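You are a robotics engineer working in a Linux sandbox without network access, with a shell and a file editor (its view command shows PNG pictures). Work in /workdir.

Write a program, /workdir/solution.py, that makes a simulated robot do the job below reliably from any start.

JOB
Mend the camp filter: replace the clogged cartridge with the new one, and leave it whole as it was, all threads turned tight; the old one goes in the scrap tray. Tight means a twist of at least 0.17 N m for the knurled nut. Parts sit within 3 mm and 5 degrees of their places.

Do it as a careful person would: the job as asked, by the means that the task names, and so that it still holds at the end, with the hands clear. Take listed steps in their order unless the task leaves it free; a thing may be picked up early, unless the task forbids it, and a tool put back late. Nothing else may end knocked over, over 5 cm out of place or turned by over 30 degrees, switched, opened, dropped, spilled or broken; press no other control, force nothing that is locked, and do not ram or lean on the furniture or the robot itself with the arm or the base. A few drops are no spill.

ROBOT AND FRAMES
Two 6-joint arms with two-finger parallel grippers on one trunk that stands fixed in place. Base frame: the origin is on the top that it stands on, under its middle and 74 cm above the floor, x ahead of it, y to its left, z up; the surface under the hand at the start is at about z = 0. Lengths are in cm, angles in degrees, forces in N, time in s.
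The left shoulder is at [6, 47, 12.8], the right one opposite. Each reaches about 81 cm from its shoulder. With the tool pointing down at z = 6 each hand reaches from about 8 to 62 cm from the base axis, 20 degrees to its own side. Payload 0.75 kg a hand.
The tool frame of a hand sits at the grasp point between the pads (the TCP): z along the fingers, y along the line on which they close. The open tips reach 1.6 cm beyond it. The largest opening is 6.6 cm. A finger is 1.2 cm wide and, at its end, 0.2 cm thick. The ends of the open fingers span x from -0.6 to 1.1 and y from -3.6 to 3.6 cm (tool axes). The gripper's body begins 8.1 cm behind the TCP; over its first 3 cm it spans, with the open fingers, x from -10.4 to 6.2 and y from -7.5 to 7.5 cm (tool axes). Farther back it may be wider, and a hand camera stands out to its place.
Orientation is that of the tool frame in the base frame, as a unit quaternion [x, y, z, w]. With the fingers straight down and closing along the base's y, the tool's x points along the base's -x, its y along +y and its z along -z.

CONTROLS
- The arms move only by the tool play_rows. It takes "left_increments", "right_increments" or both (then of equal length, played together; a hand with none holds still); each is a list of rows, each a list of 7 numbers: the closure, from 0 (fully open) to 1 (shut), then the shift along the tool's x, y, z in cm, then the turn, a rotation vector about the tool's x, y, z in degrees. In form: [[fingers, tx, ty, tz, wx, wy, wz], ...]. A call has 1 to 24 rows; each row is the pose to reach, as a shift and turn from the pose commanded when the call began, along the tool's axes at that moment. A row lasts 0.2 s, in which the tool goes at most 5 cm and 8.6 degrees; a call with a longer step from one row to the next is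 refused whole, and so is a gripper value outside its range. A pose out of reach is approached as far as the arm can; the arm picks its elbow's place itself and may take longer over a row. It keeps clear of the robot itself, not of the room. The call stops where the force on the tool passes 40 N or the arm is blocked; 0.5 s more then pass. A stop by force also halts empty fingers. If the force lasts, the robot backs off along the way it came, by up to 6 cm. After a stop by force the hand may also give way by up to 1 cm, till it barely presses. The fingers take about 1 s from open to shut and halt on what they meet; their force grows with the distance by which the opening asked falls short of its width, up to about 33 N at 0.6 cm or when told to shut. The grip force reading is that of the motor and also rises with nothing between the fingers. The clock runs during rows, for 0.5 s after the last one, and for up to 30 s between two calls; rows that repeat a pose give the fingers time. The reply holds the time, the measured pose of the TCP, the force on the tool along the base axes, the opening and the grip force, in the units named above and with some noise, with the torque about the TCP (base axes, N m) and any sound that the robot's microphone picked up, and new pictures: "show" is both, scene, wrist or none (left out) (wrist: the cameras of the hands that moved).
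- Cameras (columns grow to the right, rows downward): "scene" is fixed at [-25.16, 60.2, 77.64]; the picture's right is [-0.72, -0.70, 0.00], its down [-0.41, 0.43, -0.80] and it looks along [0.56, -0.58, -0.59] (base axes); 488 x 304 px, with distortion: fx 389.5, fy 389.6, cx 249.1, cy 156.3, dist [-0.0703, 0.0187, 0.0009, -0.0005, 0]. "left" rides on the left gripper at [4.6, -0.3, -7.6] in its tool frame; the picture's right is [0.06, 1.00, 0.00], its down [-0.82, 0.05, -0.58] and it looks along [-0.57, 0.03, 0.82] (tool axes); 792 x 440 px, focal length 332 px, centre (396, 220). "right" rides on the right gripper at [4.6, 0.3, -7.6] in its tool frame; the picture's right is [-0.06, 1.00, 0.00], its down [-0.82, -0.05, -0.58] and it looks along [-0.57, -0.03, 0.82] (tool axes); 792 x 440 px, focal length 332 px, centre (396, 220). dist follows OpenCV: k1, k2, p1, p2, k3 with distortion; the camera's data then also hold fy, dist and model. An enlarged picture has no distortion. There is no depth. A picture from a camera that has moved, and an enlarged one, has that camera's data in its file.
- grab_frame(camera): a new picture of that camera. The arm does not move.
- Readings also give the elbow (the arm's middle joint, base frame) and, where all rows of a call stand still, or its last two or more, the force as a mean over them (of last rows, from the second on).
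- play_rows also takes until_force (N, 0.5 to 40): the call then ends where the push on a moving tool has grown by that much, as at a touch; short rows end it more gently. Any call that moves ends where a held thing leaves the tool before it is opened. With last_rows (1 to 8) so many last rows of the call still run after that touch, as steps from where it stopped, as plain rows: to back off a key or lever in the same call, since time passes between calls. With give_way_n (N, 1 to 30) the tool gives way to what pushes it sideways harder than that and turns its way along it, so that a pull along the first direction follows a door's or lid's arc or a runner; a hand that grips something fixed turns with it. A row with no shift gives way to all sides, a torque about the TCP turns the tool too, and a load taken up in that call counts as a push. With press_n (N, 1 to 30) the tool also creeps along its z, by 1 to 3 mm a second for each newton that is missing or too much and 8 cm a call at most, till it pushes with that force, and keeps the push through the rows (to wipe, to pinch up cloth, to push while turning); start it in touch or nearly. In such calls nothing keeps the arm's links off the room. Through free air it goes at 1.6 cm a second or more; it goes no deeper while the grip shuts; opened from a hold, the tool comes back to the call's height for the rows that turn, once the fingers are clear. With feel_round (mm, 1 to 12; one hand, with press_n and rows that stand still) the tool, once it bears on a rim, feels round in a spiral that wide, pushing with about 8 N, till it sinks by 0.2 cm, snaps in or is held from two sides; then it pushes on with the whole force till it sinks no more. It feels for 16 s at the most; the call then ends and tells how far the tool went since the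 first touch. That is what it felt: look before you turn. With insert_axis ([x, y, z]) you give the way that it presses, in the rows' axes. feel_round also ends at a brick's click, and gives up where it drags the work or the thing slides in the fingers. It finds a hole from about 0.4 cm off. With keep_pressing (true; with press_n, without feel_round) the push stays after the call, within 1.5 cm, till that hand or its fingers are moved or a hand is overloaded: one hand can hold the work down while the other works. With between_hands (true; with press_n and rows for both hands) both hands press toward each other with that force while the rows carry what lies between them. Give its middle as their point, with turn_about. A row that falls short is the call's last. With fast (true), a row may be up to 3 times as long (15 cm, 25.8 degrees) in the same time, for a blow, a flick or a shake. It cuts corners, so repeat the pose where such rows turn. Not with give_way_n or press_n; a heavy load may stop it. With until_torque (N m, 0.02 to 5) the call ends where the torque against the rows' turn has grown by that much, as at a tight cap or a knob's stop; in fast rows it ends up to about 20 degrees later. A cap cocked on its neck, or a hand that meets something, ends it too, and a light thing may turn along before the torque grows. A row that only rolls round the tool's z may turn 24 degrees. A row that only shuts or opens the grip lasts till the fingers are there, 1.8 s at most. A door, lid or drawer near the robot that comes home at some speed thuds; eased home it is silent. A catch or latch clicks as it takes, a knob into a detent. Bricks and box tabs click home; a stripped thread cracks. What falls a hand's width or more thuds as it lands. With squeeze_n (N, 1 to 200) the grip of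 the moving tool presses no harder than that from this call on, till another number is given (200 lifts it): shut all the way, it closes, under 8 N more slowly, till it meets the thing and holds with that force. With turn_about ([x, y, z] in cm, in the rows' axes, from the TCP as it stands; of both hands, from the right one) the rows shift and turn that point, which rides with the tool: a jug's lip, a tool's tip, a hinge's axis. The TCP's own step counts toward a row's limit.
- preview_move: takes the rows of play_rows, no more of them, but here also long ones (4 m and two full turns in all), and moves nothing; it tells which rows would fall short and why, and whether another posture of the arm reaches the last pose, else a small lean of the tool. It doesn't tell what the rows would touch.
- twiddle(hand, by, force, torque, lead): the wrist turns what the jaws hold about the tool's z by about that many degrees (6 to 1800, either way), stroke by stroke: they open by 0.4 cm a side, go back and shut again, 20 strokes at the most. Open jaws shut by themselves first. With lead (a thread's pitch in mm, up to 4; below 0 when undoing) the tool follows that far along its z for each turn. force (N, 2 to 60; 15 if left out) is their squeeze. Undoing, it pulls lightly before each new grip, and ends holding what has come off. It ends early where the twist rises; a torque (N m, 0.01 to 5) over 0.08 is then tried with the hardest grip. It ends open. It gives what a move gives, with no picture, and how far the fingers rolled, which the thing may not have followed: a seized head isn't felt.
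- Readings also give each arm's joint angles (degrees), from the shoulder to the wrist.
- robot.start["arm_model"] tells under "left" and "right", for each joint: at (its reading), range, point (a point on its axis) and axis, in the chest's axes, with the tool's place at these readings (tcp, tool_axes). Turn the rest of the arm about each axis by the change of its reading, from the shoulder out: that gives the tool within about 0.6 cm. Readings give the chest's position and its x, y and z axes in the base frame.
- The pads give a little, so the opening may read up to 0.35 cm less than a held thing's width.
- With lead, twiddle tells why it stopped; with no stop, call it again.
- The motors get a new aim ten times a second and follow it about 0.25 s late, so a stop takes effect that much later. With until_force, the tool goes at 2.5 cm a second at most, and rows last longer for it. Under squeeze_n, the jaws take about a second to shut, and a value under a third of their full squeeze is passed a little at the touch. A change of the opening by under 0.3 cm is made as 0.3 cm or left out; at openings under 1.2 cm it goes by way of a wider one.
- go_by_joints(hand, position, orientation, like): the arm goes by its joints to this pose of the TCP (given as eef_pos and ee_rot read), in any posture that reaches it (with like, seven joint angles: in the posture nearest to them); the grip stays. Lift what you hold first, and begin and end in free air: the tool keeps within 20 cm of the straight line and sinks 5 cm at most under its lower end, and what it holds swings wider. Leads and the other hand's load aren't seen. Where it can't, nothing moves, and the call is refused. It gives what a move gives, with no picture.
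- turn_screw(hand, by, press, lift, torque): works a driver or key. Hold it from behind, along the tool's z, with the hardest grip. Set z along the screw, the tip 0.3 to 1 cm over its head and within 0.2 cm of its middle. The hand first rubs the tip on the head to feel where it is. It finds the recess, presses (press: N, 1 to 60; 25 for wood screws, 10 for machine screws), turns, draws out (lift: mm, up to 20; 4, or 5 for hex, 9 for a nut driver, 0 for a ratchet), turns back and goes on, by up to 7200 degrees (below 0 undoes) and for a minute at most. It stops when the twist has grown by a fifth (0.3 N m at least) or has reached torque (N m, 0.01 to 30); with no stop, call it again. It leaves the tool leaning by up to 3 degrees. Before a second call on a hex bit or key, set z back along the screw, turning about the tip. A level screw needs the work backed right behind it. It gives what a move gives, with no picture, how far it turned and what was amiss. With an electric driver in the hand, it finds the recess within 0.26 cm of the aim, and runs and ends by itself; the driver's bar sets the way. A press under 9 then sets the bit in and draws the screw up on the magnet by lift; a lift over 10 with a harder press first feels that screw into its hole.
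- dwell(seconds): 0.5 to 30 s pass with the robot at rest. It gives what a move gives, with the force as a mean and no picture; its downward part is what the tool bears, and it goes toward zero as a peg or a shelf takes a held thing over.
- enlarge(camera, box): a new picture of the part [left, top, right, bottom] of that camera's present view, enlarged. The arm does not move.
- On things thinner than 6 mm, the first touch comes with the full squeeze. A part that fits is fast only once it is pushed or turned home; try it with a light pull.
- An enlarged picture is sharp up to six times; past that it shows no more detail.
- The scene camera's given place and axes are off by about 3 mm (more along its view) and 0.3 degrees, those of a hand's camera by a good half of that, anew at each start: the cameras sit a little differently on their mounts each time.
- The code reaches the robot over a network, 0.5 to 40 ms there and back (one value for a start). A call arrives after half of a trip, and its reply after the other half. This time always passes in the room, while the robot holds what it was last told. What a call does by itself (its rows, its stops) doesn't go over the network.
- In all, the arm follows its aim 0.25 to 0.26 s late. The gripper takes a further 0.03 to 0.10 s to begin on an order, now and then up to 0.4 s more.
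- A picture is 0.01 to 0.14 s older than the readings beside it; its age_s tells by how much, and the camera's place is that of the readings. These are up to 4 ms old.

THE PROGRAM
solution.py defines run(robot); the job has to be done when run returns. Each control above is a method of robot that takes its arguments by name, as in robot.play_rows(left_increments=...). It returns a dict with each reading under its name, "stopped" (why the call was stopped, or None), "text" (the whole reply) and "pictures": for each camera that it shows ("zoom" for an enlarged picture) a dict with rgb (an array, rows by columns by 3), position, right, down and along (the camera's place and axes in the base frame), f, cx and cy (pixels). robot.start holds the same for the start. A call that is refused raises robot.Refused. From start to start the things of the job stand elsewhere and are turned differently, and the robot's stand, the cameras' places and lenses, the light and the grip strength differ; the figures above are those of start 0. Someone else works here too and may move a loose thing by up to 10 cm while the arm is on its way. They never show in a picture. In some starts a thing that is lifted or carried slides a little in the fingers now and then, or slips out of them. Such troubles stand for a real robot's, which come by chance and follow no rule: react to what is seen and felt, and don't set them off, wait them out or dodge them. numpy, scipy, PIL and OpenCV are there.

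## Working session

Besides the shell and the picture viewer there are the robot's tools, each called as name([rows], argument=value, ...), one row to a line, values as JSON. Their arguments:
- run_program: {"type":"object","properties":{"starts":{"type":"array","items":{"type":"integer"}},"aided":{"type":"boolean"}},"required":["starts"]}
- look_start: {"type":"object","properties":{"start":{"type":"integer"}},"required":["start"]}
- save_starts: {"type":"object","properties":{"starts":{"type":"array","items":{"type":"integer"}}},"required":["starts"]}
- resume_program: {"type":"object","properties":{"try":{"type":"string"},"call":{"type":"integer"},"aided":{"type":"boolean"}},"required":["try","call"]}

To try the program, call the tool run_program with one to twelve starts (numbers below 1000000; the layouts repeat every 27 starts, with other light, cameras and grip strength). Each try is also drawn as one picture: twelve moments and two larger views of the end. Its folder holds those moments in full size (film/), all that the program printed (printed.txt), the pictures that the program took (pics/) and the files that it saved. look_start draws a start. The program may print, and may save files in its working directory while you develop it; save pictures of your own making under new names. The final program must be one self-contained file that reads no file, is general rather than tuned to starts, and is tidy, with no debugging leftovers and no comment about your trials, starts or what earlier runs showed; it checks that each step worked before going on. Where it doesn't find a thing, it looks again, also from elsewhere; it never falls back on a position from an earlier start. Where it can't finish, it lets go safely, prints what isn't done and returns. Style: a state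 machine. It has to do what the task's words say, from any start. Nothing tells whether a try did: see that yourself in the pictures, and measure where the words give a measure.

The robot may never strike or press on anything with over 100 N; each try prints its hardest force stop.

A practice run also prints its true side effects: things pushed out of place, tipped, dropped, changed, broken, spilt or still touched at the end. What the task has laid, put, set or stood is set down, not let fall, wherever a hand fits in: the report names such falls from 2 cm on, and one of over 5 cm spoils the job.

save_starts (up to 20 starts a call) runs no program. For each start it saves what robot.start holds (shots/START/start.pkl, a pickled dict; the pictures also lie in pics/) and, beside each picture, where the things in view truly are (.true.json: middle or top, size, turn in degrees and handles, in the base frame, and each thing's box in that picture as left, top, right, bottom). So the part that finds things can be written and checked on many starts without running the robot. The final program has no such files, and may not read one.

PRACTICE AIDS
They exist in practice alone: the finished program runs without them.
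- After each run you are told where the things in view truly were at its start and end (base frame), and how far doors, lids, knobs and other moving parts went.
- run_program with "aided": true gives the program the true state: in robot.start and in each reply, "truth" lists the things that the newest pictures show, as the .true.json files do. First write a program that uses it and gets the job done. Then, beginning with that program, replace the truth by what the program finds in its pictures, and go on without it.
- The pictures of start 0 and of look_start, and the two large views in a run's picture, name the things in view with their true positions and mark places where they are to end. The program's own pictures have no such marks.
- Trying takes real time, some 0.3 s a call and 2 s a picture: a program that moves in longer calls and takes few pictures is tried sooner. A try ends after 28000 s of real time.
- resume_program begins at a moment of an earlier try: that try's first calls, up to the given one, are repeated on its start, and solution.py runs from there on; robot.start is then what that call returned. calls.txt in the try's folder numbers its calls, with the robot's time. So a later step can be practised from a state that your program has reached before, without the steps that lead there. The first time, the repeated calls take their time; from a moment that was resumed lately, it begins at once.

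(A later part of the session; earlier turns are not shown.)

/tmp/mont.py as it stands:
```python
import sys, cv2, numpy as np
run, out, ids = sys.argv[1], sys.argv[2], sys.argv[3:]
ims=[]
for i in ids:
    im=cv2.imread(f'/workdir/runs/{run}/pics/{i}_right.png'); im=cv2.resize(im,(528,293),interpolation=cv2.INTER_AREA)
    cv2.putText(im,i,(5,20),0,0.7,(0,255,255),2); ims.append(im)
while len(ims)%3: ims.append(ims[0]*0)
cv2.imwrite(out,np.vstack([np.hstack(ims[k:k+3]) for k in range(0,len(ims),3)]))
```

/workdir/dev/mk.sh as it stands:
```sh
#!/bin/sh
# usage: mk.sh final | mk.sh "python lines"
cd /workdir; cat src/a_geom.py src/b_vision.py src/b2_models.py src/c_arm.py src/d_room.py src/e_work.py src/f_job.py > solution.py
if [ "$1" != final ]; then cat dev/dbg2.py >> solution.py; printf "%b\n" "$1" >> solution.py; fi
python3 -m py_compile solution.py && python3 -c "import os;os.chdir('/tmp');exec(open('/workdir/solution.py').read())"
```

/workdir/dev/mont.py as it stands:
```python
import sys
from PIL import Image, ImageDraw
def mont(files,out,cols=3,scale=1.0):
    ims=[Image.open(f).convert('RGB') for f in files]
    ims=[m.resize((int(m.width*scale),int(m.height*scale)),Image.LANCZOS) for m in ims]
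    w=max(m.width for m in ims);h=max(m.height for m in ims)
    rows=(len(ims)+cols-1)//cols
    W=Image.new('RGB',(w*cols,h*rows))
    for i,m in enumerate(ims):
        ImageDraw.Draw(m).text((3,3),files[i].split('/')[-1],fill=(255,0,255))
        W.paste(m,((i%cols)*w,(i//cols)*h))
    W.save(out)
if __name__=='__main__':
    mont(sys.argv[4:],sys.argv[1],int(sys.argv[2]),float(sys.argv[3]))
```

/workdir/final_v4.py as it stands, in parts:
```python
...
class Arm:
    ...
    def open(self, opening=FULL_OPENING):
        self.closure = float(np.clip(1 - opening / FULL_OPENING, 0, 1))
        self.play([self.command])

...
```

resume_program(try="056_start411", call=905, aided=true)

```text
start 411: the program ran to its end; ended at 1277 s after 123 calls; force stops 1, the hardest at 40 N; side effects: none; picture: runs/058_start411/film.png
truly, at the start (base frame, cm): new cartridge middle [30.4, -24.0, 4.3], turned -118.0 degrees; seal ring middle [37.0, -5.0, 11.2], turned -90.0 degrees; carbon block middle [37.0, -5.0, 13.2], turned -90.0 degrees; strainer disc middle [37.0, -5.0, 14.5], turned -90.0 degrees; filter dome middle [37.0, -5.0, 10.0], turned -90.0 degrees; yoke bar middle [37.0, -5.0, 17.5], turned -90.0 degrees; knurled nut middle [37.0, 0.2, 18.8], turned -90.0 degrees; knurled nut middle [37.0, -10.2, 18.8], turned -90.0 degrees; clogged cartridge middle [37.0, -5.0, 8.1], turned -90.0 degrees; scrap top [38.0, 22.0, 0.4], turned -90.0 degrees; filter base middle [37.0, -5.0, 9.4], turned -90.0 degrees; scrap tray middle [38.0, 22.0, 1.3], turned -90.0 degrees; filter leaflet middle [62.4, 24.2, 13.3], turned -76.0 degrees
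truly, at the end (base frame, cm): new cartridge middle [37.3, -5.7, 8.1], turned -91.0 degrees; carbon block middle [37.3, -5.7, 13.2], turned -91.0 degrees; strainer disc middle [37.3, -5.7, 14.5], turned -91.0 degrees; filter dome middle [37.3, -5.7, 10.0], turned -92.0 degrees; yoke bar middle [37.3, -5.6, 17.5], turned -92.0 degrees; knurled nut middle [37.5, -0.4, 18.9], turned 171.0 degrees; knurled nut middle [37.1, -10.8, 18.8], turned 19.0 degrees; clogged cartridge middle [37.9, 22.3, 4.7], turned -41.0 degrees; scrap top [38.0, 22.0, 0.4], turned -90.0 degrees; scrap tray middle [38.0, 22.0, 1.3], turned -90.0 degrees
far nut (true yaw, twist): [(161.0, -0.01), (163.0, -0.28), (166.0, -0.27), (169.0, -0.27), (169.0, 0.2), (169.0, 0.23), (168.0, 0.21), (168.0, 0.21)]
near nut (true yaw, twist): [(16.0, -0.06), (16.0, -0.44), (16.0, -0.43), (17.0, -0.37), (17.0, 0.4), (17.0, 0.36), (16.0, 0.3), (16.0, 0.25)]
```

```bash
cd /workdir && dev/mk.sh "KEEP=False; START=408" && cat dev/x13.py >> solution.py
```

```text
(no output)
```

resume_program(try="056_start408", call=862, aided=true)

```text
start 408: the program ran to its end; ended at 1258 s after 125 calls; force stops 0; side effects: none; picture: runs/059_start408/film.png
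truly, at the start (base frame, cm): new cartridge middle [31.0, -32.4, 4.3], turned -147.0 degrees; carbon block middle [27.0, -5.0, 13.2], turned -90.0 degrees; strainer disc middle [27.0, -5.0, 14.5], turned -90.0 degrees; filter dome middle [27.0, -5.0, 10.0], turned -90.0 degrees; yoke bar middle [27.0, -5.0, 17.5], turned -90.0 degrees; knurled nut middle [27.0, 0.2, 18.8], turned -90.0 degrees; knurled nut middle [27.0, -10.2, 18.8], turned -90.0 degrees; clogged cartridge middle [27.0, -5.0, 8.1], turned -90.0 degrees; scrap top [28.0, 22.0, 0.4], turned -90.0 degrees; filter base middle [27.0, -5.0, 9.4], turned -90.0 degrees; scrap tray middle [28.0, 22.0, 1.3], turned -90.0 degrees
truly, at the end (base frame, cm): new cartridge middle [27.3, -4.1, 8.1], turned -122.0 degrees; carbon block middle [27.3, -4.1, 13.2], turned -91.0 degrees; strainer disc middle [27.4, -4.1, 14.5], turned -91.0 degrees; filter dome middle [27.2, -4.2, 10.0], turned -92.0 degrees; yoke bar middle [27.3, -4.0, 17.5], turned -92.0 degrees; knurled nut middle [27.4, 1.1, 18.9], turned -174.0 degrees; knurled nut middle [27.1, -9.3, 18.8], turned 43.0 degrees; clogged cartridge middle [28.1, 22.2, 4.7], turned -19.0 degrees; scrap top [28.0, 22.0, 0.4], turned -90.0 degrees; scrap tray middle [28.0, 22.0, 1.3], turned -90.0 degrees
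far nut (true yaw, twist): [(177.0, -0.06), (179.0, -0.28), (-178.0, -0.29), (-175.0, -0.28), (-175.0, 0.24), (-176.0, 0.26), (-176.0, 0.16), (-177.0, 0.09)]
near nut (true yaw, twist): [(38.0, -0.02), (39.0, -0.45), (40.0, -0.46), (41.0, -0.49), (41.0, 0.29), (41.0, 0.26), (41.0, 0.17), (41.0, 0.14)]
```

```bash
cd /workdir && cp final_v4.py solution.py
```

```text
(no output)
```

```bash
cd /workdir; cmp solution.py final_v4.py && cmp solution.py runs/056_start411/solution.py && echo same; grep -n -i "truth\|open(\|pickle\|debug\|start [0-9]\|trial" solution.py | grep -v "arm.open(\|def open(\|self.open("; python3 -m pyflakes solution.py 2>&1 | head; tail -32 solution.py
```

```text
same
python3.13: No module named pyflakes
                if self.held(arm):
                    self.park(arm, self.held(arm))
                arm.rest()
            except self.setbacks as trouble:
                print(f"Setback: {trouble}")
        if not self.scrapped:
            print("Not done: the clogged cartridge is not in the scrap tray")
        for part in [self.new] + self.stack + self.nuts:
            if part.on != FILTER:
                print(f"Not done: the {part.name} is not on the filter")
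            elif part in self.nuts and part not in self.tight:
                print(f"Not done: the {part.name} is not tight")
        if self.home and span(self.belief.filter().p - self.home.p) > 3:
            print("Not done: the filter is not back where it stood")

    def run(self, state):
        patience = 12
        while state:
            try:
                following = state()
                self.failures *= state == self.recover
            except self.setbacks as trouble:
                print(f"Setback: {trouble}")
                self.interrupted = self.interrupted if state == self.recover else state
                self.failures, patience = self.failures + 1, patience - 1
                following = self.recover if self.failures < 4 and patience else self.give_up
            state = following


def run(robot):
    job = Job(robot)
    job.run(job.survey)
```

run_program(starts=[412,413,414,415,416,417,418,419,420,421,422,423], aided=false)

```text
start 412: the program ran to its end; ended at 1092 s after 842 calls; force stops 0; side effects: none; picture: runs/060_start412/film.png
truly, at the start (base frame, cm): new cartridge middle [44.2, -12.5, 4.3], turned 148.0 degrees; carbon block middle [32.0, 0.0, 13.2], turned -90.0 degrees; strainer disc middle [32.0, 0.0, 14.5], turned -90.0 degrees; filter dome middle [32.0, 0.0, 10.0], turned -90.0 degrees; yoke bar middle [32.0, 0.0, 17.5], turned -90.0 degrees; knurled nut middle [32.0, 5.2, 18.8], turned -90.0 degrees; knurled nut middle [32.0, -5.2, 18.8], turned -90.0 degrees; clogged cartridge middle [32.0, 0.0, 8.1], turned -90.0 degrees; scrap top [33.0, 27.0, 0.4], turned -90.0 degrees; filter base middle [32.0, 0.0, 9.4], turned -90.0 degrees; scrap tray middle [33.0, 27.0, 1.3], turned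 -90.0 degrees; filter leaflet middle [57.0, 30.4, 13.3], turned -86.0 degrees
truly, at the end (base frame, cm): new cartridge middle [33.6, -0.3, 8.1], turned 180.0 degrees; carbon block middle [33.6, -0.3, 13.2], turned -91.0 degrees; strainer disc middle [33.6, -0.3, 14.5], turned -92.0 degrees; filter dome middle [33.6, -0.3, 10.0], turned -92.0 degrees; yoke bar middle [33.6, -0.1, 17.5], turned -92.0 degrees; knurled nut middle [33.7, 5.0, 18.9], turned 156.0 degrees; knurled nut middle [33.4, -5.4, 18.8], turned 26.0 degrees; clogged cartridge middle [32.8, 27.2, 4.7], turned -33.0 degrees; scrap tray middle [33.0, 27.0, 1.3], turned -90.0 degrees; filter leaflet middle [57.0, 30.4, 13.3], turned -86.0 degrees

start 413: the program ran to its end; ended at 1174 s after 939 calls; force stops 0; side effects: none; picture: runs/060_start413/film.png
truly, at the start (base frame, cm): new cartridge middle [31.0, -28.6, 4.3], turned -55.0 degrees; carbon block middle [32.0, -10.0, 13.2], turned -90.0 degrees; strainer disc middle [32.0, -10.0, 14.5], turned -90.0 degrees; filter dome middle [32.0, -10.0, 10.0], turned -90.0 degrees; yoke bar middle [32.0, -10.0, 17.5], turned -90.0 degrees; knurled nut middle [32.0, -4.8, 18.8], turned -90.0 degrees; knurled nut middle [32.0, -15.2, 18.8], turned -90.0 degrees; clogged cartridge middle [32.0, -10.0, 8.1], turned -90.0 degrees; scrap top [33.0, 17.0, 0.4], turned -90.0 degrees; filter base middle [32.0, -10.0, 9.4], turned -90.0 degrees; filter leaflet middle [53.9, 24.2, 13.3], turned -96.0 degrees; scrap tray middle [33.0, 17.0, 1.3], turned -90.0 degrees
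truly, at the end (base frame, cm): new cartridge middle [31.3, -9.6, 8.1], turned -80.0 degrees; seal ring middle [31.4, -9.6, 11.2], turned -80.0 degrees; carbon block middle [31.4, -9.6, 13.2], turned -86.0 degrees; strainer disc middle [31.4, -9.6, 14.5], turned -85.0 degrees; filter dome middle [31.4, -9.7, 10.0], turned -87.0 degrees; yoke bar middle [31.3, -9.6, 17.5], turned -86.0 degrees; knurled nut middle [31.0, -4.4, 18.9], turned 150.0 degrees; knurled nut middle [31.7, -14.8, 18.8], turned 107.0 degrees; clogged cartridge middle [33.1, 16.7, 4.7], turned -83.0 degrees; scrap top [33.0, 17.0, 0.4], turned -90.0 degrees; filter leaflet middle [53.9, 24.2, 13.3], turned -96.0 degrees; scrap tray middle [33.0, 17.0, 1.3], turned -90.0 degrees
Setback: the new cartridge does not sit right

start 414: the program ran to its end; ended at 710 s after 566 calls; force stops 0; side effects: none; picture: runs/060_start414/film.png
truly, at the start (base frame, cm): new cartridge middle [13.2, -23.1, 4.3], turned -78.0 degrees; carbon block middle [22.0, -5.0, 13.2], turned -90.0 degrees; strainer disc middle [22.0, -5.0, 14.5], turned -90.0 degrees; filter dome middle [22.0, -5.0, 10.0], turned -90.0 degrees; yoke bar middle [22.0, -5.0, 17.5], turned -90.0 degrees; knurled nut middle [22.0, 0.2, 18.8], turned -90.0 degrees; knurled nut middle [22.0, -10.2, 18.8], turned -90.0 degrees; clogged cartridge middle [22.0, -5.0, 8.1], turned -90.0 degrees; scrap top [23.0, 22.0, 0.4], turned -90.0 degrees; filter base middle [22.0, -5.0, 9.4], turned -90.0 degrees; filter leaflet middle [41.9, 27.9, 13.3], turned -93.0 degrees; scrap tray middle [23.0, 22.0, 1.3], turned -90.0 degrees
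truly, at the end (base frame, cm): new cartridge middle [22.0, -5.0, 8.1], turned -115.0 degrees; seal ring middle [30.0, -36.6, 0.4], turned -81.0 degrees; carbon block middle [49.9, -41.0, 1.6], turned -137.0 degrees; strainer disc middle [49.9, -41.0, 2.9], turned -137.0 degrees; filter dome middle [36.2, -49.1, 7.0], turned -149.0 degrees; yoke bar middle [43.4, -27.4, 0.5], turned -152.0 degrees; knurled nut middle [28.0, -26.2, 0.9], turned -39.0 degrees; knurled nut middle [37.9, -16.5, 0.9], turned -39.0 degrees; clogged cartridge middle [23.2, 22.2, 4.7], turned -135.0 degrees; scrap top [23.0, 22.0, 0.4], turned -90.0 degrees; filter leaflet middle [41.9, 27.9, 13.3], turned -93.0 degrees; scrap tray middle [23.0, 22.0, 1.3], turned -90.0 degrees
Setback: the new cartridge does not sit right
Setback: the new cartridge is nowhere to be seen
Setback: the new cartridge is nowhere to be seen
Setback: the new cartridge is nowhere to be seen
Not done: the new cartridge is not on the filter
Not done: the seal ring is not on the filter
Not done: the carbon block is not on the filter
Not done: the dome is not on the filter
Not done: the yoke is not on the filter
Not done: the near nut is not on the filter
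Not done: the far nut is not on the filter

start 415: the program ran to its end; ended at 1170 s after 920 calls; force stops 0; side effects: none; picture: runs/060_start415/film.png
truly, at the start (base frame, cm): new cartridge middle [26.5, -32.8, 4.3], turned 64.0 degrees; seal ring middle [37.0, -5.0, 11.2], turned -90.0 degrees; carbon block middle [37.0, -5.0, 13.2], turned -90.0 degrees; strainer disc middle [37.0, -5.0, 14.5], turned -90.0 degrees; filter dome middle [37.0, -5.0, 10.0], turned -90.0 degrees; yoke bar middle [37.0, -5.0, 17.5], turned -90.0 degrees; knurled nut middle [37.0, 0.2, 18.8], turned -90.0 degrees; knurled nut middle [37.0, -10.2, 18.8], turned -90.0 degrees; clogged cartridge middle [37.0, -5.0, 8.1], turned -90.0 degrees; scrap top [38.0, 22.0, 0.4], turned -90.0 degrees; filter base middle [37.0, -5.0, 9.4], turned -90.0 degrees; scrap tray middle [38.0, 22.0, 1.3], turned -90.0 degrees; filter leaflet middle [61.9, 14.8, 13.3], turned -103.0 degrees
truly, at the end (base frame, cm): new cartridge middle [36.4, -5.0, 8.1], turned 88.0 degrees; seal ring middle [36.5, -5.0, 11.2], turned -92.0 degrees; carbon block middle [36.4, -4.9, 13.2], turned -90.0 degrees; strainer disc middle [36.4, -4.9, 14.5], turned -91.0 degrees; filter dome middle [36.3, -5.0, 10.0], turned -111.0 degrees; yoke bar middle [36.4, -4.9, 17.5], turned -90.0 degrees; knurled nut middle [36.5, 0.2, 18.9], turned 160.0 degrees; knurled nut middle [36.4, -10.2, 18.8], turned 65.0 degrees; clogged cartridge middle [37.7, 21.9, 4.7], turned -50.0 degrees; scrap top [38.0, 22.0, 0.4], turned -90.0 degrees; scrap tray middle [38.0, 22.0, 1.3], turned -90.0 degrees
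Setback: the right arm was stopped: stopped in row 10 (right hand): the held thing left the tool; the commanded pose is now the measured one
Setback: the seal ring is not under the hand

start 416: the program ran to its end; ended at 1164 s after 877 calls; force stops 0; side effects: none; picture: runs/060_start416/film.png
truly, at the start (base frame, cm): new cartridge middle [14.2, -32.4, 4.3], turned -56.0 degrees; carbon block middle [22.0, -5.0, 13.2], turned -90.0 degrees; strainer disc middle [22.0, -5.0, 14.5], turned -90.0 degrees; filter dome middle [22.0, -5.0, 10.0], turned -90.0 degrees; yoke bar middle [22.0, -5.0, 17.5], turned -90.0 degrees; knurled nut middle [22.0, 0.2, 18.8], turned -90.0 degrees; knurled nut middle [22.0, -10.2, 18.8], turned -90.0 degrees; clogged cartridge middle [22.0, -5.0, 8.1], turned -90.0 degrees; scrap top [23.0, 22.0, 0.4], turned -90.0 degrees; filter base middle [22.0, -5.0, 9.4], turned -90.0 degrees; scrap tray middle [23.0, 22.0, 1.3], turned -90.0 degrees; filter leaflet middle [48.7, 14.3, 13.3], turned -81.0 degrees
truly, at the end (base frame, cm): new cartridge middle [21.8, -5.1, 8.1], turned -102.0 degrees; carbon block middle [21.7, -5.1, 13.2], turned -89.0 degrees; strainer disc middle [21.7, -5.1, 14.5], turned -89.0 degrees; filter dome middle [21.7, -5.1, 10.0], turned -89.0 degrees; yoke bar middle [21.8, -5.0, 17.5], turned -89.0 degrees; knurled nut middle [21.6, 0.2, 18.9], turned 140.0 degrees; knurled nut middle [21.8, -10.2, 18.8], turned 80.0 degrees; clogged cartridge middle [23.3, 22.1, 4.7], turned -34.0 degrees; scrap top [23.0, 22.0, 0.4], turned -90.0 degrees; scrap tray middle [23.0, 22.0, 1.3], turned -90.0 degrees; filter leaflet middle [48.7, 14.3, 13.3], turned -81.0 degrees

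start 417: the program ran to its end; ended at 1074 s after 839 calls; force stops 0; side effects: none; picture: runs/060_start417/film.png
truly, at the start (base frame, cm): new cartridge middle [37.7, -22.7, 4.3], turned 168.0 degrees; carbon block middle [37.0, -5.0, 13.2], turned -90.0 degrees; strainer disc middle [37.0, -5.0, 14.5], turned -90.0 degrees; filter dome middle [37.0, -5.0, 10.0], turned -90.0 degrees; yoke bar middle [37.0, -5.0, 17.5], turned -90.0 degrees; knurled nut middle [37.0, 0.2, 18.8], turned -90.0 degrees; knurled nut middle [37.0, -10.2, 18.8], turned -90.0 degrees; clogged cartridge middle [37.0, -5.0, 8.1], turned -90.0 degrees; scrap top [38.0, 22.0, 0.4], turned -90.0 degrees; filter base middle [37.0, -5.0, 9.4], turned -90.0 degrees; scrap tray middle [38.0, 22.0, 1.3], turned -90.0 degrees
truly, at the end (base frame, cm): new cartridge middle [38.0, -5.5, 8.1], turned -177.0 degrees; carbon block middle [37.9, -5.5, 13.2], turned -92.0 degrees; strainer disc middle [38.0, -5.5, 14.5], turned -92.0 degrees; filter dome middle [37.9, -5.5, 10.0], turned -93.0 degrees; yoke bar middle [37.9, -5.4, 17.5], turned -91.0 degrees; knurled nut middle [38.0, -0.3, 18.9], turned -170.0 degrees; knurled nut middle [37.7, -10.7, 18.8], turned 48.0 degrees; clogged cartridge middle [37.6, 22.1, 4.7], turned -27.0 degrees; scrap top [38.0, 22.0, 0.4], turned -90.0 degrees; scrap tray middle [38.0, 22.0, 1.3], turned -90.0 degrees

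start 418: the program ran to its end; ended at 1095 s after 849 calls; force stops 0; side effects: none; picture: runs/060_start418/film.png
truly, at the start (base frame, cm): new cartridge middle [43.2, -30.3, 4.3], turned 156.0 degrees; seal ring middle [37.0, -5.0, 11.2], turned -90.0 degrees; carbon block middle [37.0, -5.0, 13.2], turned -90.0 degrees; strainer disc middle [37.0, -5.0, 14.5], turned -90.0 degrees; filter dome middle [37.0, -5.0, 10.0], turned -90.0 degrees; yoke bar middle [37.0, -5.0, 17.5], turned -90.0 degrees; knurled nut middle [37.0, 0.2, 18.8], turned -90.0 degrees; knurled nut middle [37.0, -10.2, 18.8], turned -90.0 degrees; clogged cartridge middle [37.0, -5.0, 8.1], turned -90.0 degrees; scrap top [38.0, 22.0, 0.4], turned -90.0 degrees; filter base middle [37.0, -5.0, 9.4], turned -90.0 degrees; scrap tray middle [38.0, 22.0, 1.3], turned -90.0 degrees; filter leaflet middle [56.3, 9.8, 13.3], turned -94.0 degrees
truly, at the end (base frame, cm): new cartridge middle [37.1, -5.4, 8.1], turned -173.0 degrees; filter dome middle [37.1, -5.5, 10.0], turned -92.0 degrees; knurled nut middle [37.0, -10.6, 18.8], turned 48.0 degrees; clogged cartridge middle [38.3, 22.1, 4.7], turned -160.0 degrees; scrap top [38.0, 22.0, 0.4], turned -90.0 degrees; scrap tray middle [38.0, 22.0, 1.3], turned -90.0 degrees

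start 419: the program ran to its end; ended at 997 s after 781 calls; force stops 0; side effects: none; picture: runs/060_start419/film.png
truly, at the start (base frame, cm): new cartridge middle [31.7, -35.2, 4.3], turned 155.0 degrees; carbon block middle [37.0, -15.0, 13.2], turned -90.0 degrees; strainer disc middle [37.0, -15.0, 14.5], turned -90.0 degrees; filter dome middle [37.0, -15.0, 10.0], turned -90.0 degrees; yoke bar middle [37.0, -15.0, 17.5], turned -90.0 degrees; knurled nut middle [37.0, -9.8, 18.8], turned -90.0 degrees; knurled nut middle [37.0, -20.2, 18.8], turned -90.0 degrees; clogged cartridge middle [37.0, -15.0, 8.1], turned -90.0 degrees; scrap top [38.0, 12.0, 0.4], turned -90.0 degrees; filter base middle [37.0, -15.0, 9.4], turned -90.0 degrees
truly, at the end (base frame, cm): new cartridge middle [36.5, -15.1, 8.1], turned -179.0 degrees; seal ring middle [36.4, -15.0, 11.2], turned -92.0 degrees; carbon block middle [36.4, -15.1, 13.2], turned -93.0 degrees; strainer disc middle [36.4, -15.1, 14.5], turned -94.0 degrees; filter dome middle [36.5, -15.1, 10.0], turned -93.0 degrees; yoke bar middle [36.5, -15.0, 17.5], turned -92.0 degrees; knurled nut middle [36.7, -9.8, 18.9], turned 160.0 degrees; knurled nut middle [36.3, -20.2, 18.8], turned 61.0 degrees; clogged cartridge middle [38.2, 12.2, 4.7], turned -97.0 degrees; scrap top [38.0, 12.0, 0.4], turned -90.0 degrees; filter base middle [36.5, -15.0, 9.4], turned -92.0 degrees

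start 420: the program ran to its end; ended at 1198 s after 917 calls; force stops 0; side effects: none; picture: runs/060_start420/film.png
truly, at the start (base frame, cm): new cartridge middle [20.8, -19.5, 4.3], turned 64.0 degrees; carbon block middle [32.0, 5.0, 13.2], turned -90.0 degrees; strainer disc middle [32.0, 5.0, 14.5], turned -90.0 degrees; filter dome middle [32.0, 5.0, 10.0], turned -90.0 degrees; yoke bar middle [32.0, 5.0, 17.5], turned -90.0 degrees; knurled nut middle [32.0, 10.2, 18.8], turned -90.0 degrees; knurled nut middle [32.0, -0.2, 18.8], turned -90.0 degrees; clogged cartridge middle [32.0, 5.0, 8.1], turned -90.0 degrees; scrap top [33.0, 32.0, 0.4], turned -90.0 degrees; filter base middle [32.0, 5.0, 9.4], turned -90.0 degrees; scrap tray middle [33.0, 32.0, 1.3], turned -90.0 degrees; filter leaflet middle [55.3, 36.2, 13.3], turned -89.0 degrees
truly, at the end (base frame, cm): new cartridge middle [33.3, 4.5, 8.1], turned 57.0 degrees; carbon block middle [33.3, 4.4, 13.2], turned -91.0 degrees; strainer disc middle [33.3, 4.4, 14.5], turned -92.0 degrees; filter dome middle [33.2, 4.4, 10.0], turned -92.0 degrees; yoke bar middle [33.3, 4.6, 17.5], turned -91.0 degrees; knurled nut middle [33.4, 9.7, 18.9], turned 153.0 degrees; knurled nut middle [33.2, -0.7, 18.8], turned 54.0 degrees; clogged cartridge middle [32.7, 32.1, 4.7], turned -46.0 degrees; scrap top [33.0, 32.0, 0.4], turned -90.0 degrees; scrap tray middle [33.0, 32.0, 1.3], turned -90.0 degrees; filter leaflet middle [55.3, 36.2, 13.3], turned -89.0 degrees

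start 421: the program ran to its end; ended at 723 s after 565 calls; force stops 0; side effects: none; picture: runs/060_start421/film.png
truly, at the start (base frame, cm): new cartridge middle [9.1, -29.6, 4.3], turned 118.0 degrees; carbon block middle [27.0, -15.0, 13.2], turned -90.0 degrees; strainer disc middle [27.0, -15.0, 14.5], turned -90.0 degrees; filter dome middle [27.0, -15.0, 10.0], turned -90.0 degrees; yoke bar middle [27.0, -15.0, 17.5], turned -90.0 degrees; knurled nut middle [27.0, -9.8, 18.8], turned -90.0 degrees; knurled nut middle [27.0, -20.2, 18.8], turned -90.0 degrees; clogged cartridge middle [27.0, -15.0, 8.1], turned -90.0 degrees; scrap top [28.0, 12.0, 0.4], turned -90.0 degrees; filter base middle [27.0, -15.0, 9.4], turned -90.0 degrees
truly, at the end (base frame, cm): new cartridge middle [27.0, -15.0, 8.1], turned 92.0 degrees; seal ring middle [49.6, -53.3, 0.4], turned -88.0 degrees; carbon block middle [28.7, -72.3, 1.6], turned 167.0 degrees; strainer disc middle [28.7, -72.3, 2.9], turned 167.0 degrees; filter dome middle [40.6, -62.7, 7.0], turned -169.0 degrees; yoke bar middle [33.7, -45.2, 0.5], turned -175.0 degrees; knurled nut middle [31.5, -35.7, 0.9], turned -46.0 degrees; knurled nut middle [11.3, -17.8, 0.9], turned 17.0 degrees; clogged cartridge middle [28.2, 12.1, 4.7], turned -177.0 degrees; filter base middle [27.0, -15.0, 9.4], turned -90.0 degrees
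Setback: the new cartridge does not sit right
Setback: the new cartridge is nowhere to be seen
Setback: the new cartridge is nowhere to be seen
Setback: the new cartridge is nowhere to be seen
Not done: the new cartridge is not on the filter
Not done: the seal ring is not on the filter
Not done: the carbon block is not on the filter
Not done: the dome is not on the filter
Not done: the yoke is not on the filter
Not done: the near nut is not on the filter
Not done: the far nut is not on the filter

start 422: the program ran to its end; ended at 1137 s after 894 calls; force stops 0; side effects: none; picture: runs/060_start422/film.png
truly, at the start (base frame, cm): new cartridge middle [41.3, -28.6, 4.3], turned -126.0 degrees; carbon block middle [37.0, -10.0, 13.2], turned -90.0 degrees; strainer disc middle [37.0, -10.0, 14.5], turned -90.0 degrees; filter dome middle [37.0, -10.0, 10.0], turned -90.0 degrees; yoke bar middle [37.0, -10.0, 17.5], turned -90.0 degrees; knurled nut middle [37.0, -4.8, 18.8], turned -90.0 degrees; knurled nut middle [37.0, -15.2, 18.8], turned -90.0 degrees; clogged cartridge middle [37.0, -10.0, 8.1], turned -90.0 degrees; scrap top [38.0, 17.0, 0.4], turned -90.0 degrees; filter base middle [37.0, -10.0, 9.4], turned -90.0 degrees
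truly, at the end (base frame, cm): new cartridge middle [36.8, -10.0, 8.1], turned -94.0 degrees; seal ring middle [36.8, -10.0, 11.2], turned 0.0 degrees; carbon block middle [36.8, -10.0, 13.2], turned -91.0 degrees; strainer disc middle [36.8, -9.9, 14.5], turned -91.0 degrees; filter dome middle [36.7, -10.0, 10.0], turned -91.0 degrees; yoke bar middle [36.8, -10.0, 17.5], turned -91.0 degrees; knurled nut middle [36.9, -4.8, 18.9], turned 166.0 degrees; knurled nut middle [36.7, -15.2, 18.8], turned 2.0 degrees; clogged cartridge middle [38.7, 17.8, 4.7], turned -54.0 degrees; scrap top [38.0, 17.0, 0.4], turned -90.0 degrees; scrap tray middle [38.0, 17.0, 1.3], turned -90.0 degrees

start 423: the program ran to its end; ended at 762 s after 593 calls; force stops 0; side effects: wf base was pushed out of place; picture: runs/060_start423/film.png
truly, at the start (base frame, cm): new cartridge middle [17.1, -7.7, 4.3], turned -5.0 degrees; carbon block middle [27.0, 0.0, 13.2], turned -90.0 degrees; strainer disc middle [27.0, 0.0, 14.5], turned -90.0 degrees; filter dome middle [27.0, 0.0, 10.0], turned -90.0 degrees; yoke bar middle [27.0, 0.0, 17.5], turned -90.0 degrees; knurled nut middle [27.0, 5.2, 18.8], turned -90.0 degrees; knurled nut middle [27.0, -5.2, 18.8], turned -90.0 degrees; clogged cartridge middle [27.0, 0.0, 8.1], turned -90.0 degrees; scrap top [28.0, 27.0, 0.4], turned -90.0 degrees; scrap tray middle [28.0, 27.0, 1.3], turned -90.0 degrees; filter leaflet middle [55.8, 16.3, 13.3], turned -95.0 degrees; filter base middle [27.0, 0.0, 9.4], turned -90.0 degrees
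truly, at the end (base frame, cm): seal ring middle [32.5, -27.0, 0.4], turned -149.0 degrees; carbon block middle [23.9, -29.0, 1.6], turned -121.0 degrees; strainer disc middle [23.9, -29.0, 2.9], turned -121.0 degrees; filter dome middle [38.5, -53.9, 7.0], turned -157.0 degrees; yoke bar middle [31.3, -37.4, 0.5], turned -160.0 degrees; knurled nut middle [39.3, -25.7, 0.9], turned -56.0 degrees; knurled nut middle [10.6, -17.6, 0.9], turned 1.0 degrees; clogged cartridge middle [27.7, 26.8, 4.7], turned -37.0 degrees; scrap top [28.0, 27.0, 0.4], turned -90.0 degrees; scrap tray middle [28.0, 27.0, 1.3], turned -90.0 degrees
Setback: the new cartridge does not sit right
Setback: the new cartridge is nowhere to be seen
Setback: the new cartridge is nowhere to be seen
Setback: the new cartridge is nowhere to be seen
Not done: the new cartridge is not on the filter
Not done: the seal ring is not on the filter
Not done: the carbon block is not on the filter
Not done: the dome is not on the filter
Not done: the yoke is not on the filter
Not done: the near nut is not on the filter
Not done: the far nut is not on the filter
Not done: the filter is not back where it stood
```

```bash
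cd /workdir; cat > /tmp/map.py <<'E'
import os,sys
for run in sys.argv[1:]:
    calls=[l.split() for l in open(f'/workdir/runs/{run}/calls.txt')]
    pics=sorted((f for f in os.listdir(f'/workdir/runs/{run}/pics') if f.endswith('png') and not f.startswith('000')), key=lambda f:int(f.split('_')[0]))
    g=[c for c in calls if c[3] in('grab_frame','enlarge')]
    last_left=max(i for i,p in enumerate(pics) if 'left' in p)
    print(run,len(g),len(pics),' '.join(f'{c[0]}:{p[:-4]}' for c,p in list(zip(g,pics))[last_left:last_left+22]))
E
python3 /tmp/map.py 060_start413 060_start414 060_start421 060_start423; diff final_v3.py final_v4.py
```

```text
060_start413 205 205 380:425_left 384:429_right 388:434_right 390:436_right 394:440_right 396:442_right 401:447_right 403:449_right 412:458_right 415:461_right 427:474_right 431:478_right 434:481_right 436:483_right 438:485_right 440:487_right 442:489_right 444:492_right 446:494_right 448:496_right 450:498_right 451:499_zoom
060_start414 142 142 362:407_left 366:411_right 370:416_right 372:418_right 376:422_right 378:424_right 382:428_right 384:430_right 404:451_right 407:454_right 419:467_right 423:471_right 426:474_right 428:476_right 430:478_right 432:480_right 434:482_right 436:484_right 438:486_right 440:489_right 442:491_right 444:493_right
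060_start421 148 148 377:421_left 381:426_right 385:430_right 387:432_right 391:436_right 393:438_right 396:441_right 398:443_right 407:453_right 410:456_right 422:468_right 426:472_right 429:475_right 431:477_right 433:479_right 435:482_right 437:484_right 439:486_right 441:488_right 443:490_right 445:492_right 447:494_right
060_start423 152 152 404:449_left 408:454_right 412:458_right 414:460_right 418:464_right 420:466_right 424:470_right 426:472_right 435:482_right 438:485_right 450:497_right 454:501_right 457:504_right 459:506_right 461:509_right 463:511_right 465:513_right 467:515_right 469:517_right 471:519_right 473:521_right 475:523_right
1172c1172
< SNUG, TIGHT = 0.13, 0.33
---
> SNUG, TIGHT = 0.13, 0.3
1269c1269,1278
<         return locate(view, part.kind.edges, pose, covariance(spread, pose.R), self.in_front(view, part) + rims, pixels)
---
>         sight = locate(view, part.kind.edges, pose, covariance(spread, pose.R), self.in_front(view, part) + rims, pixels)
>         sight.sure = sight.sure and not self.is_lone_strainer(view, part.kind, sight.pose)
>         return sight
> 
>     @staticmethod
>     def is_lone_strainer(view, kind, pose):
>         """Without the carbon block under it, the strainer shows the table through its hole instead of the block's spigot."""
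>         if kind is not TOPPED_BLOCK:
>             return False
>         return np.median(blueness(view.colours(view.project(pose(circle(0.2, 3.3, 6)))[None]))) < -0.07
1305c1314
<                     score = sight.share * sight.matched ** 0.25
---
>                     score = sight.share * sight.matched ** 0.25 * (not self.is_lone_strainer(view, kind, sight.pose))
1367c1376
<         before = part.local
---
>         before, guided = part.local, self.encloses_stack(part)
1377c1386
<             if angle_between(before.axis, part.local.axis) < self.blur(part):
---
>             if guided or angle_between(before.axis, part.local.axis) < part.kind.blur:
1383,1384c1392,1393
<     def blur(self, part):
<         """By how many degrees a held part's tilt may be misjudged: more, if the parts inside it show through."""
---
>     def encloses_stack(self, part):
>         """Whether it is the dome, with the parts that show through it and spoil the measure of its tilt inside."""
1386c1395
<         return part.kind.blur + 3 * (part.kind is DOME and span(way) < 1.5 and way[2] < part.gates[0] - 1)
---
>         return part.kind is DOME and span(way) < 1.5 and way[2] < part.gates[0] - 1
1737c1746
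<                 if arm.twist >= TIGHT:
---
>                 if arm.twist >= TIGHT and self.resists(nut) and self.resists(nut):
1740a1750,1755
> 
>     def resists(self, nut):
>         """Whether the twist of a tight nut comes again after the arm has shed all strain."""
>         self.arm.relax()
>         self.turn_nut(nut, 3)
>         return self.arm.twist >= TIGHT
```

```bash
cd /workdir && python3 /tmp/mont.py 060_start413 /tmp/m1.png 458 461 478 && python3 /tmp/mont.py 060_start414 /tmp/m2.png 451 454 471 && python3 /tmp/mont.py 060_start421 /tmp/m3.png 453 456 472 && python3 /tmp/mont.py 060_start423 /tmp/m4.png 482 485 501 && python3 -c "
import cv2,numpy as np
cv2.imwrite('/tmp/m.png',np.vstack([cv2.imread(f'/tmp/m{i}.png') for i in (1,2,3,4)]))"; dev/mk.sh "STOP_AT='start_nuts'"; sed -n 124,284p src/b_vision.py
```

```text
# Edge tests: how well the colours on the two sides of an edge suit it.
# 1 or more is a clear edge; nan means that no edge could be seen against this background.

def darker(inside, outside):
    return np.log((outside.sum(-1) + 15) / (inside.sum(-1) + 15)) / 0.7


def dimmer(inside, outside):
    return 8 * darker(inside, outside)


def blacker(inside, outside):
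    return np.where(inside.sum(-1) < 0.65 * TABLE_COLOUR.sum(), 1.5 * darker(inside, outside), 0)


def as_black(inside, outside):
    return np.where(is_dark(outside), np.nan, blacker(inside, outside))


def bluer(inside, outside):
    gain = (blueness(inside) - np.maximum(blueness(outside), -0.02)) / 0.12
    return np.where(blueness(inside) > 0.06, np.where(is_blue(outside), np.nan, gain), 0)


def deeper(inside, outside):
    gain = (blueness(inside) - blueness(outside)) / 0.09
    return np.where(blueness(inside) > 0.06, np.where(blueness(outside) > 0.16, np.nan, gain), 0)


def warmer(inside, outside):
    gain = np.log((inside[..., 0] + 10) / (outside[..., 0] + 10)) / 0.5 + (blueness(outside) - blueness(inside)) / 0.2
    return np.where(blueness(inside) < -0.015, gain, 0)


def brassier(inside, outside):
    return np.where(blueness(inside) < -0.16, (blueness(outside) - blueness(inside)) / 0.12, 0)


def redder(inside, outside):
    return np.where(redness(inside) > 0.18, (redness(inside) - redness(outside)) / 0.16, 0)


def greener(inside, outside):
    return (greenness(inside) - np.maximum(greenness(outside), -0.01)) / 0.08


def differs(inside, outside):
    return np.abs(np.log((inside + 8) / (outside + 8))).max(-1) / 0.15


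def plainer(inside, outside):
    greyer = (np.minimum(tint(outside), 0.1) - tint(inside)) / 0.04 * (inside.sum(-1) > 0.3 * TABLE_COLOUR.sum())
    return np.where(tint(inside) < 0.068, np.maximum(greyer, 0.7 * differs(inside, outside)), 0)


def shadier(inside, outside):
    return 4 * darker(inside, outside)


def reverse(test):
    return lambda inside, outside: test(outside, inside)


def find_edges(view, pixels, normals, reach, test):
    """Along each normal, the nearest step that passes the test; whether there is one; whether one should show."""
    steps = np.arange(-reach - 3, reach + 3.01, 0.5)
    profile = view.colours(pixels[:, None] + steps[None, :, None] * normals[:, None])
    at = [profile[:, k:k + len(steps) - 12] for k in range(13)]
    score = test((at[1] + at[3] + at[4]) / 3, (at[8] + at[9] + at[11]) / 3)
    blind, score = np.isnan(score[:, score.shape[1] // 2]), np.nan_to_num(score, nan=-1)
    slope = np.nan_to_num(np.linalg.norm(at[4] - at[8], axis=-1))
    slope /= slope.max(1, keepdims=True) + 1e-6
    best = (np.minimum(score, 1) + 0.3 * slope - 0.3 * np.abs(steps[6:-6]) / reach).argmax(1)
    found = score[np.arange(len(pixels)), best] > 0.5
    offset = steps[6:-6][best]
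    fine = np.arange(-2.5, 2.51, 0.5)
    for _ in range(2):
        profile = view.colours(pixels[:, None] + (offset[:, None] + fine)[..., None] * normals[:, None])
        step = profile[:, :2].mean(1) - profile[:, -2:].mean(1)
        slope = np.einsum("nsc,nc->ns", profile[:, :-1] - profile[:, 1:], step)
        slope = np.clip(slope - 0.3 * slope.max(1, keepdims=True), 0, None)
        offset = offset + np.nan_to_num(slope @ (fine[1:] - 0.25) / (slope.sum(1) + 1e-9))
    return pixels + offset[:, None] * normals, found, found | ~blind


def circle(radius, z, count=48, centre=(0, 0)):
    a = np.arange(count) * 2 * np.pi / count
    return np.c_[centre[0] + radius * np.cos(a), centre[1] + radius * np.sin(a), np.full(count, z)]


def lathe(*profile):
    return np.vstack([circle(radius, z) for radius, z in profile])


def box(half_x, half_y, low, high):
    return np.array([[x, y, z] for x in (-half_x, half_x) for y in (-half_y, half_y) for z in (low, high)], float)


def rounded_box(half_x, half_y, low, high, radius):
    angles = np.radians(np.linspace(0, 90, 5))
    ball = np.array([[np.cos(e) * np.cos(a), np.cos(e) * np.sin(a), np.sin(e)] for e in angles for a in angles])
    corners = box(half_x - radius, half_y - radius, low + radius, high - radius)
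    return np.vstack([c + radius * ball * np.sign(c - corners.mean(0)) for c in corners])


class Outline:
    """The silhouette of a convex cloud of points.

    keep picks the stretches that are to be used; under so many pixels a cm (detail) it is left out;
    nothing but the fingers can hide one that is on top.
    """

    def __init__(self, cloud, test, keep=None, step=3, detail=0, on_top=False):
        self.cloud, self.test, self.keep, self.step, self.detail, self.on_top = cloud, test, keep, step, detail, on_top

    def shifted(self, by):
        return Outline(self.cloud + by, self.test, self.keep, self.step, self.detail, self.on_top)

    def trace(self, view, pose):
        """Points on the edge in the thing's own frame, and their outward normals in the picture."""
        world = pose(self.cloud)
        pixels, depth = view.project(world), np.maximum(view.depth(world), 0.5)
        a = cv2.convexHull(pixels.astype(np.float32), returnPoints=False).ravel()
        b = np.roll(a, -1)
        side = pixels[b] - pixels[a]
        length = np.linalg.norm(side, axis=1)
        run = np.r_[0, np.cumsum(length)]
        s = np.arange(0, run[-1] - 1e-3, max(self.step, run[-1] / 500))
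        k = np.searchsorted(run, s, "right") - 1
        t = (s - run[k]) / length[k]
        t = (t * depth[a[k]] / (t * depth[a[k]] + (1 - t) * depth[b[k]]))[:, None]
        points = self.cloud[a[k]] * (1 - t) + self.cloud[b[k]] * t
        normals = side[k][:, ::-1] * [1, -1] / length[k, None]
        keep = np.full(len(points), view.f > self.detail * depth.mean())
        if self.keep:
            keep &= self.keep(points, pose.inverse()(view.camera.p))
        return points[keep], normals[keep]


class Line:
    """A straight edge from a to b; the outside is to the left of it in the picture."""

    def __init__(self, a, b, test, count=10):
        self.points, self.test, self.on_top = np.linspace(a, b, count), test, True

    def trace(self, view, pose):
        ends = view.project(pose(self.points[[0, -1]]))
        return self.points, np.tile(unit(ends[1] - ends[0])[::-1] * [1, -1], (len(self.points), 1))


class Tipped:
    """An edge of a thing that lies in the pose rest."""

    def __init__(self, edge, rest):
        self.edge, self.rest, self.test, self.on_top = edge, rest, edge.test, False

    def trace(self, view, pose):
        points, normals = self.edge.trace(view, pose @ self.rest)
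        return self.rest(points), normals
```

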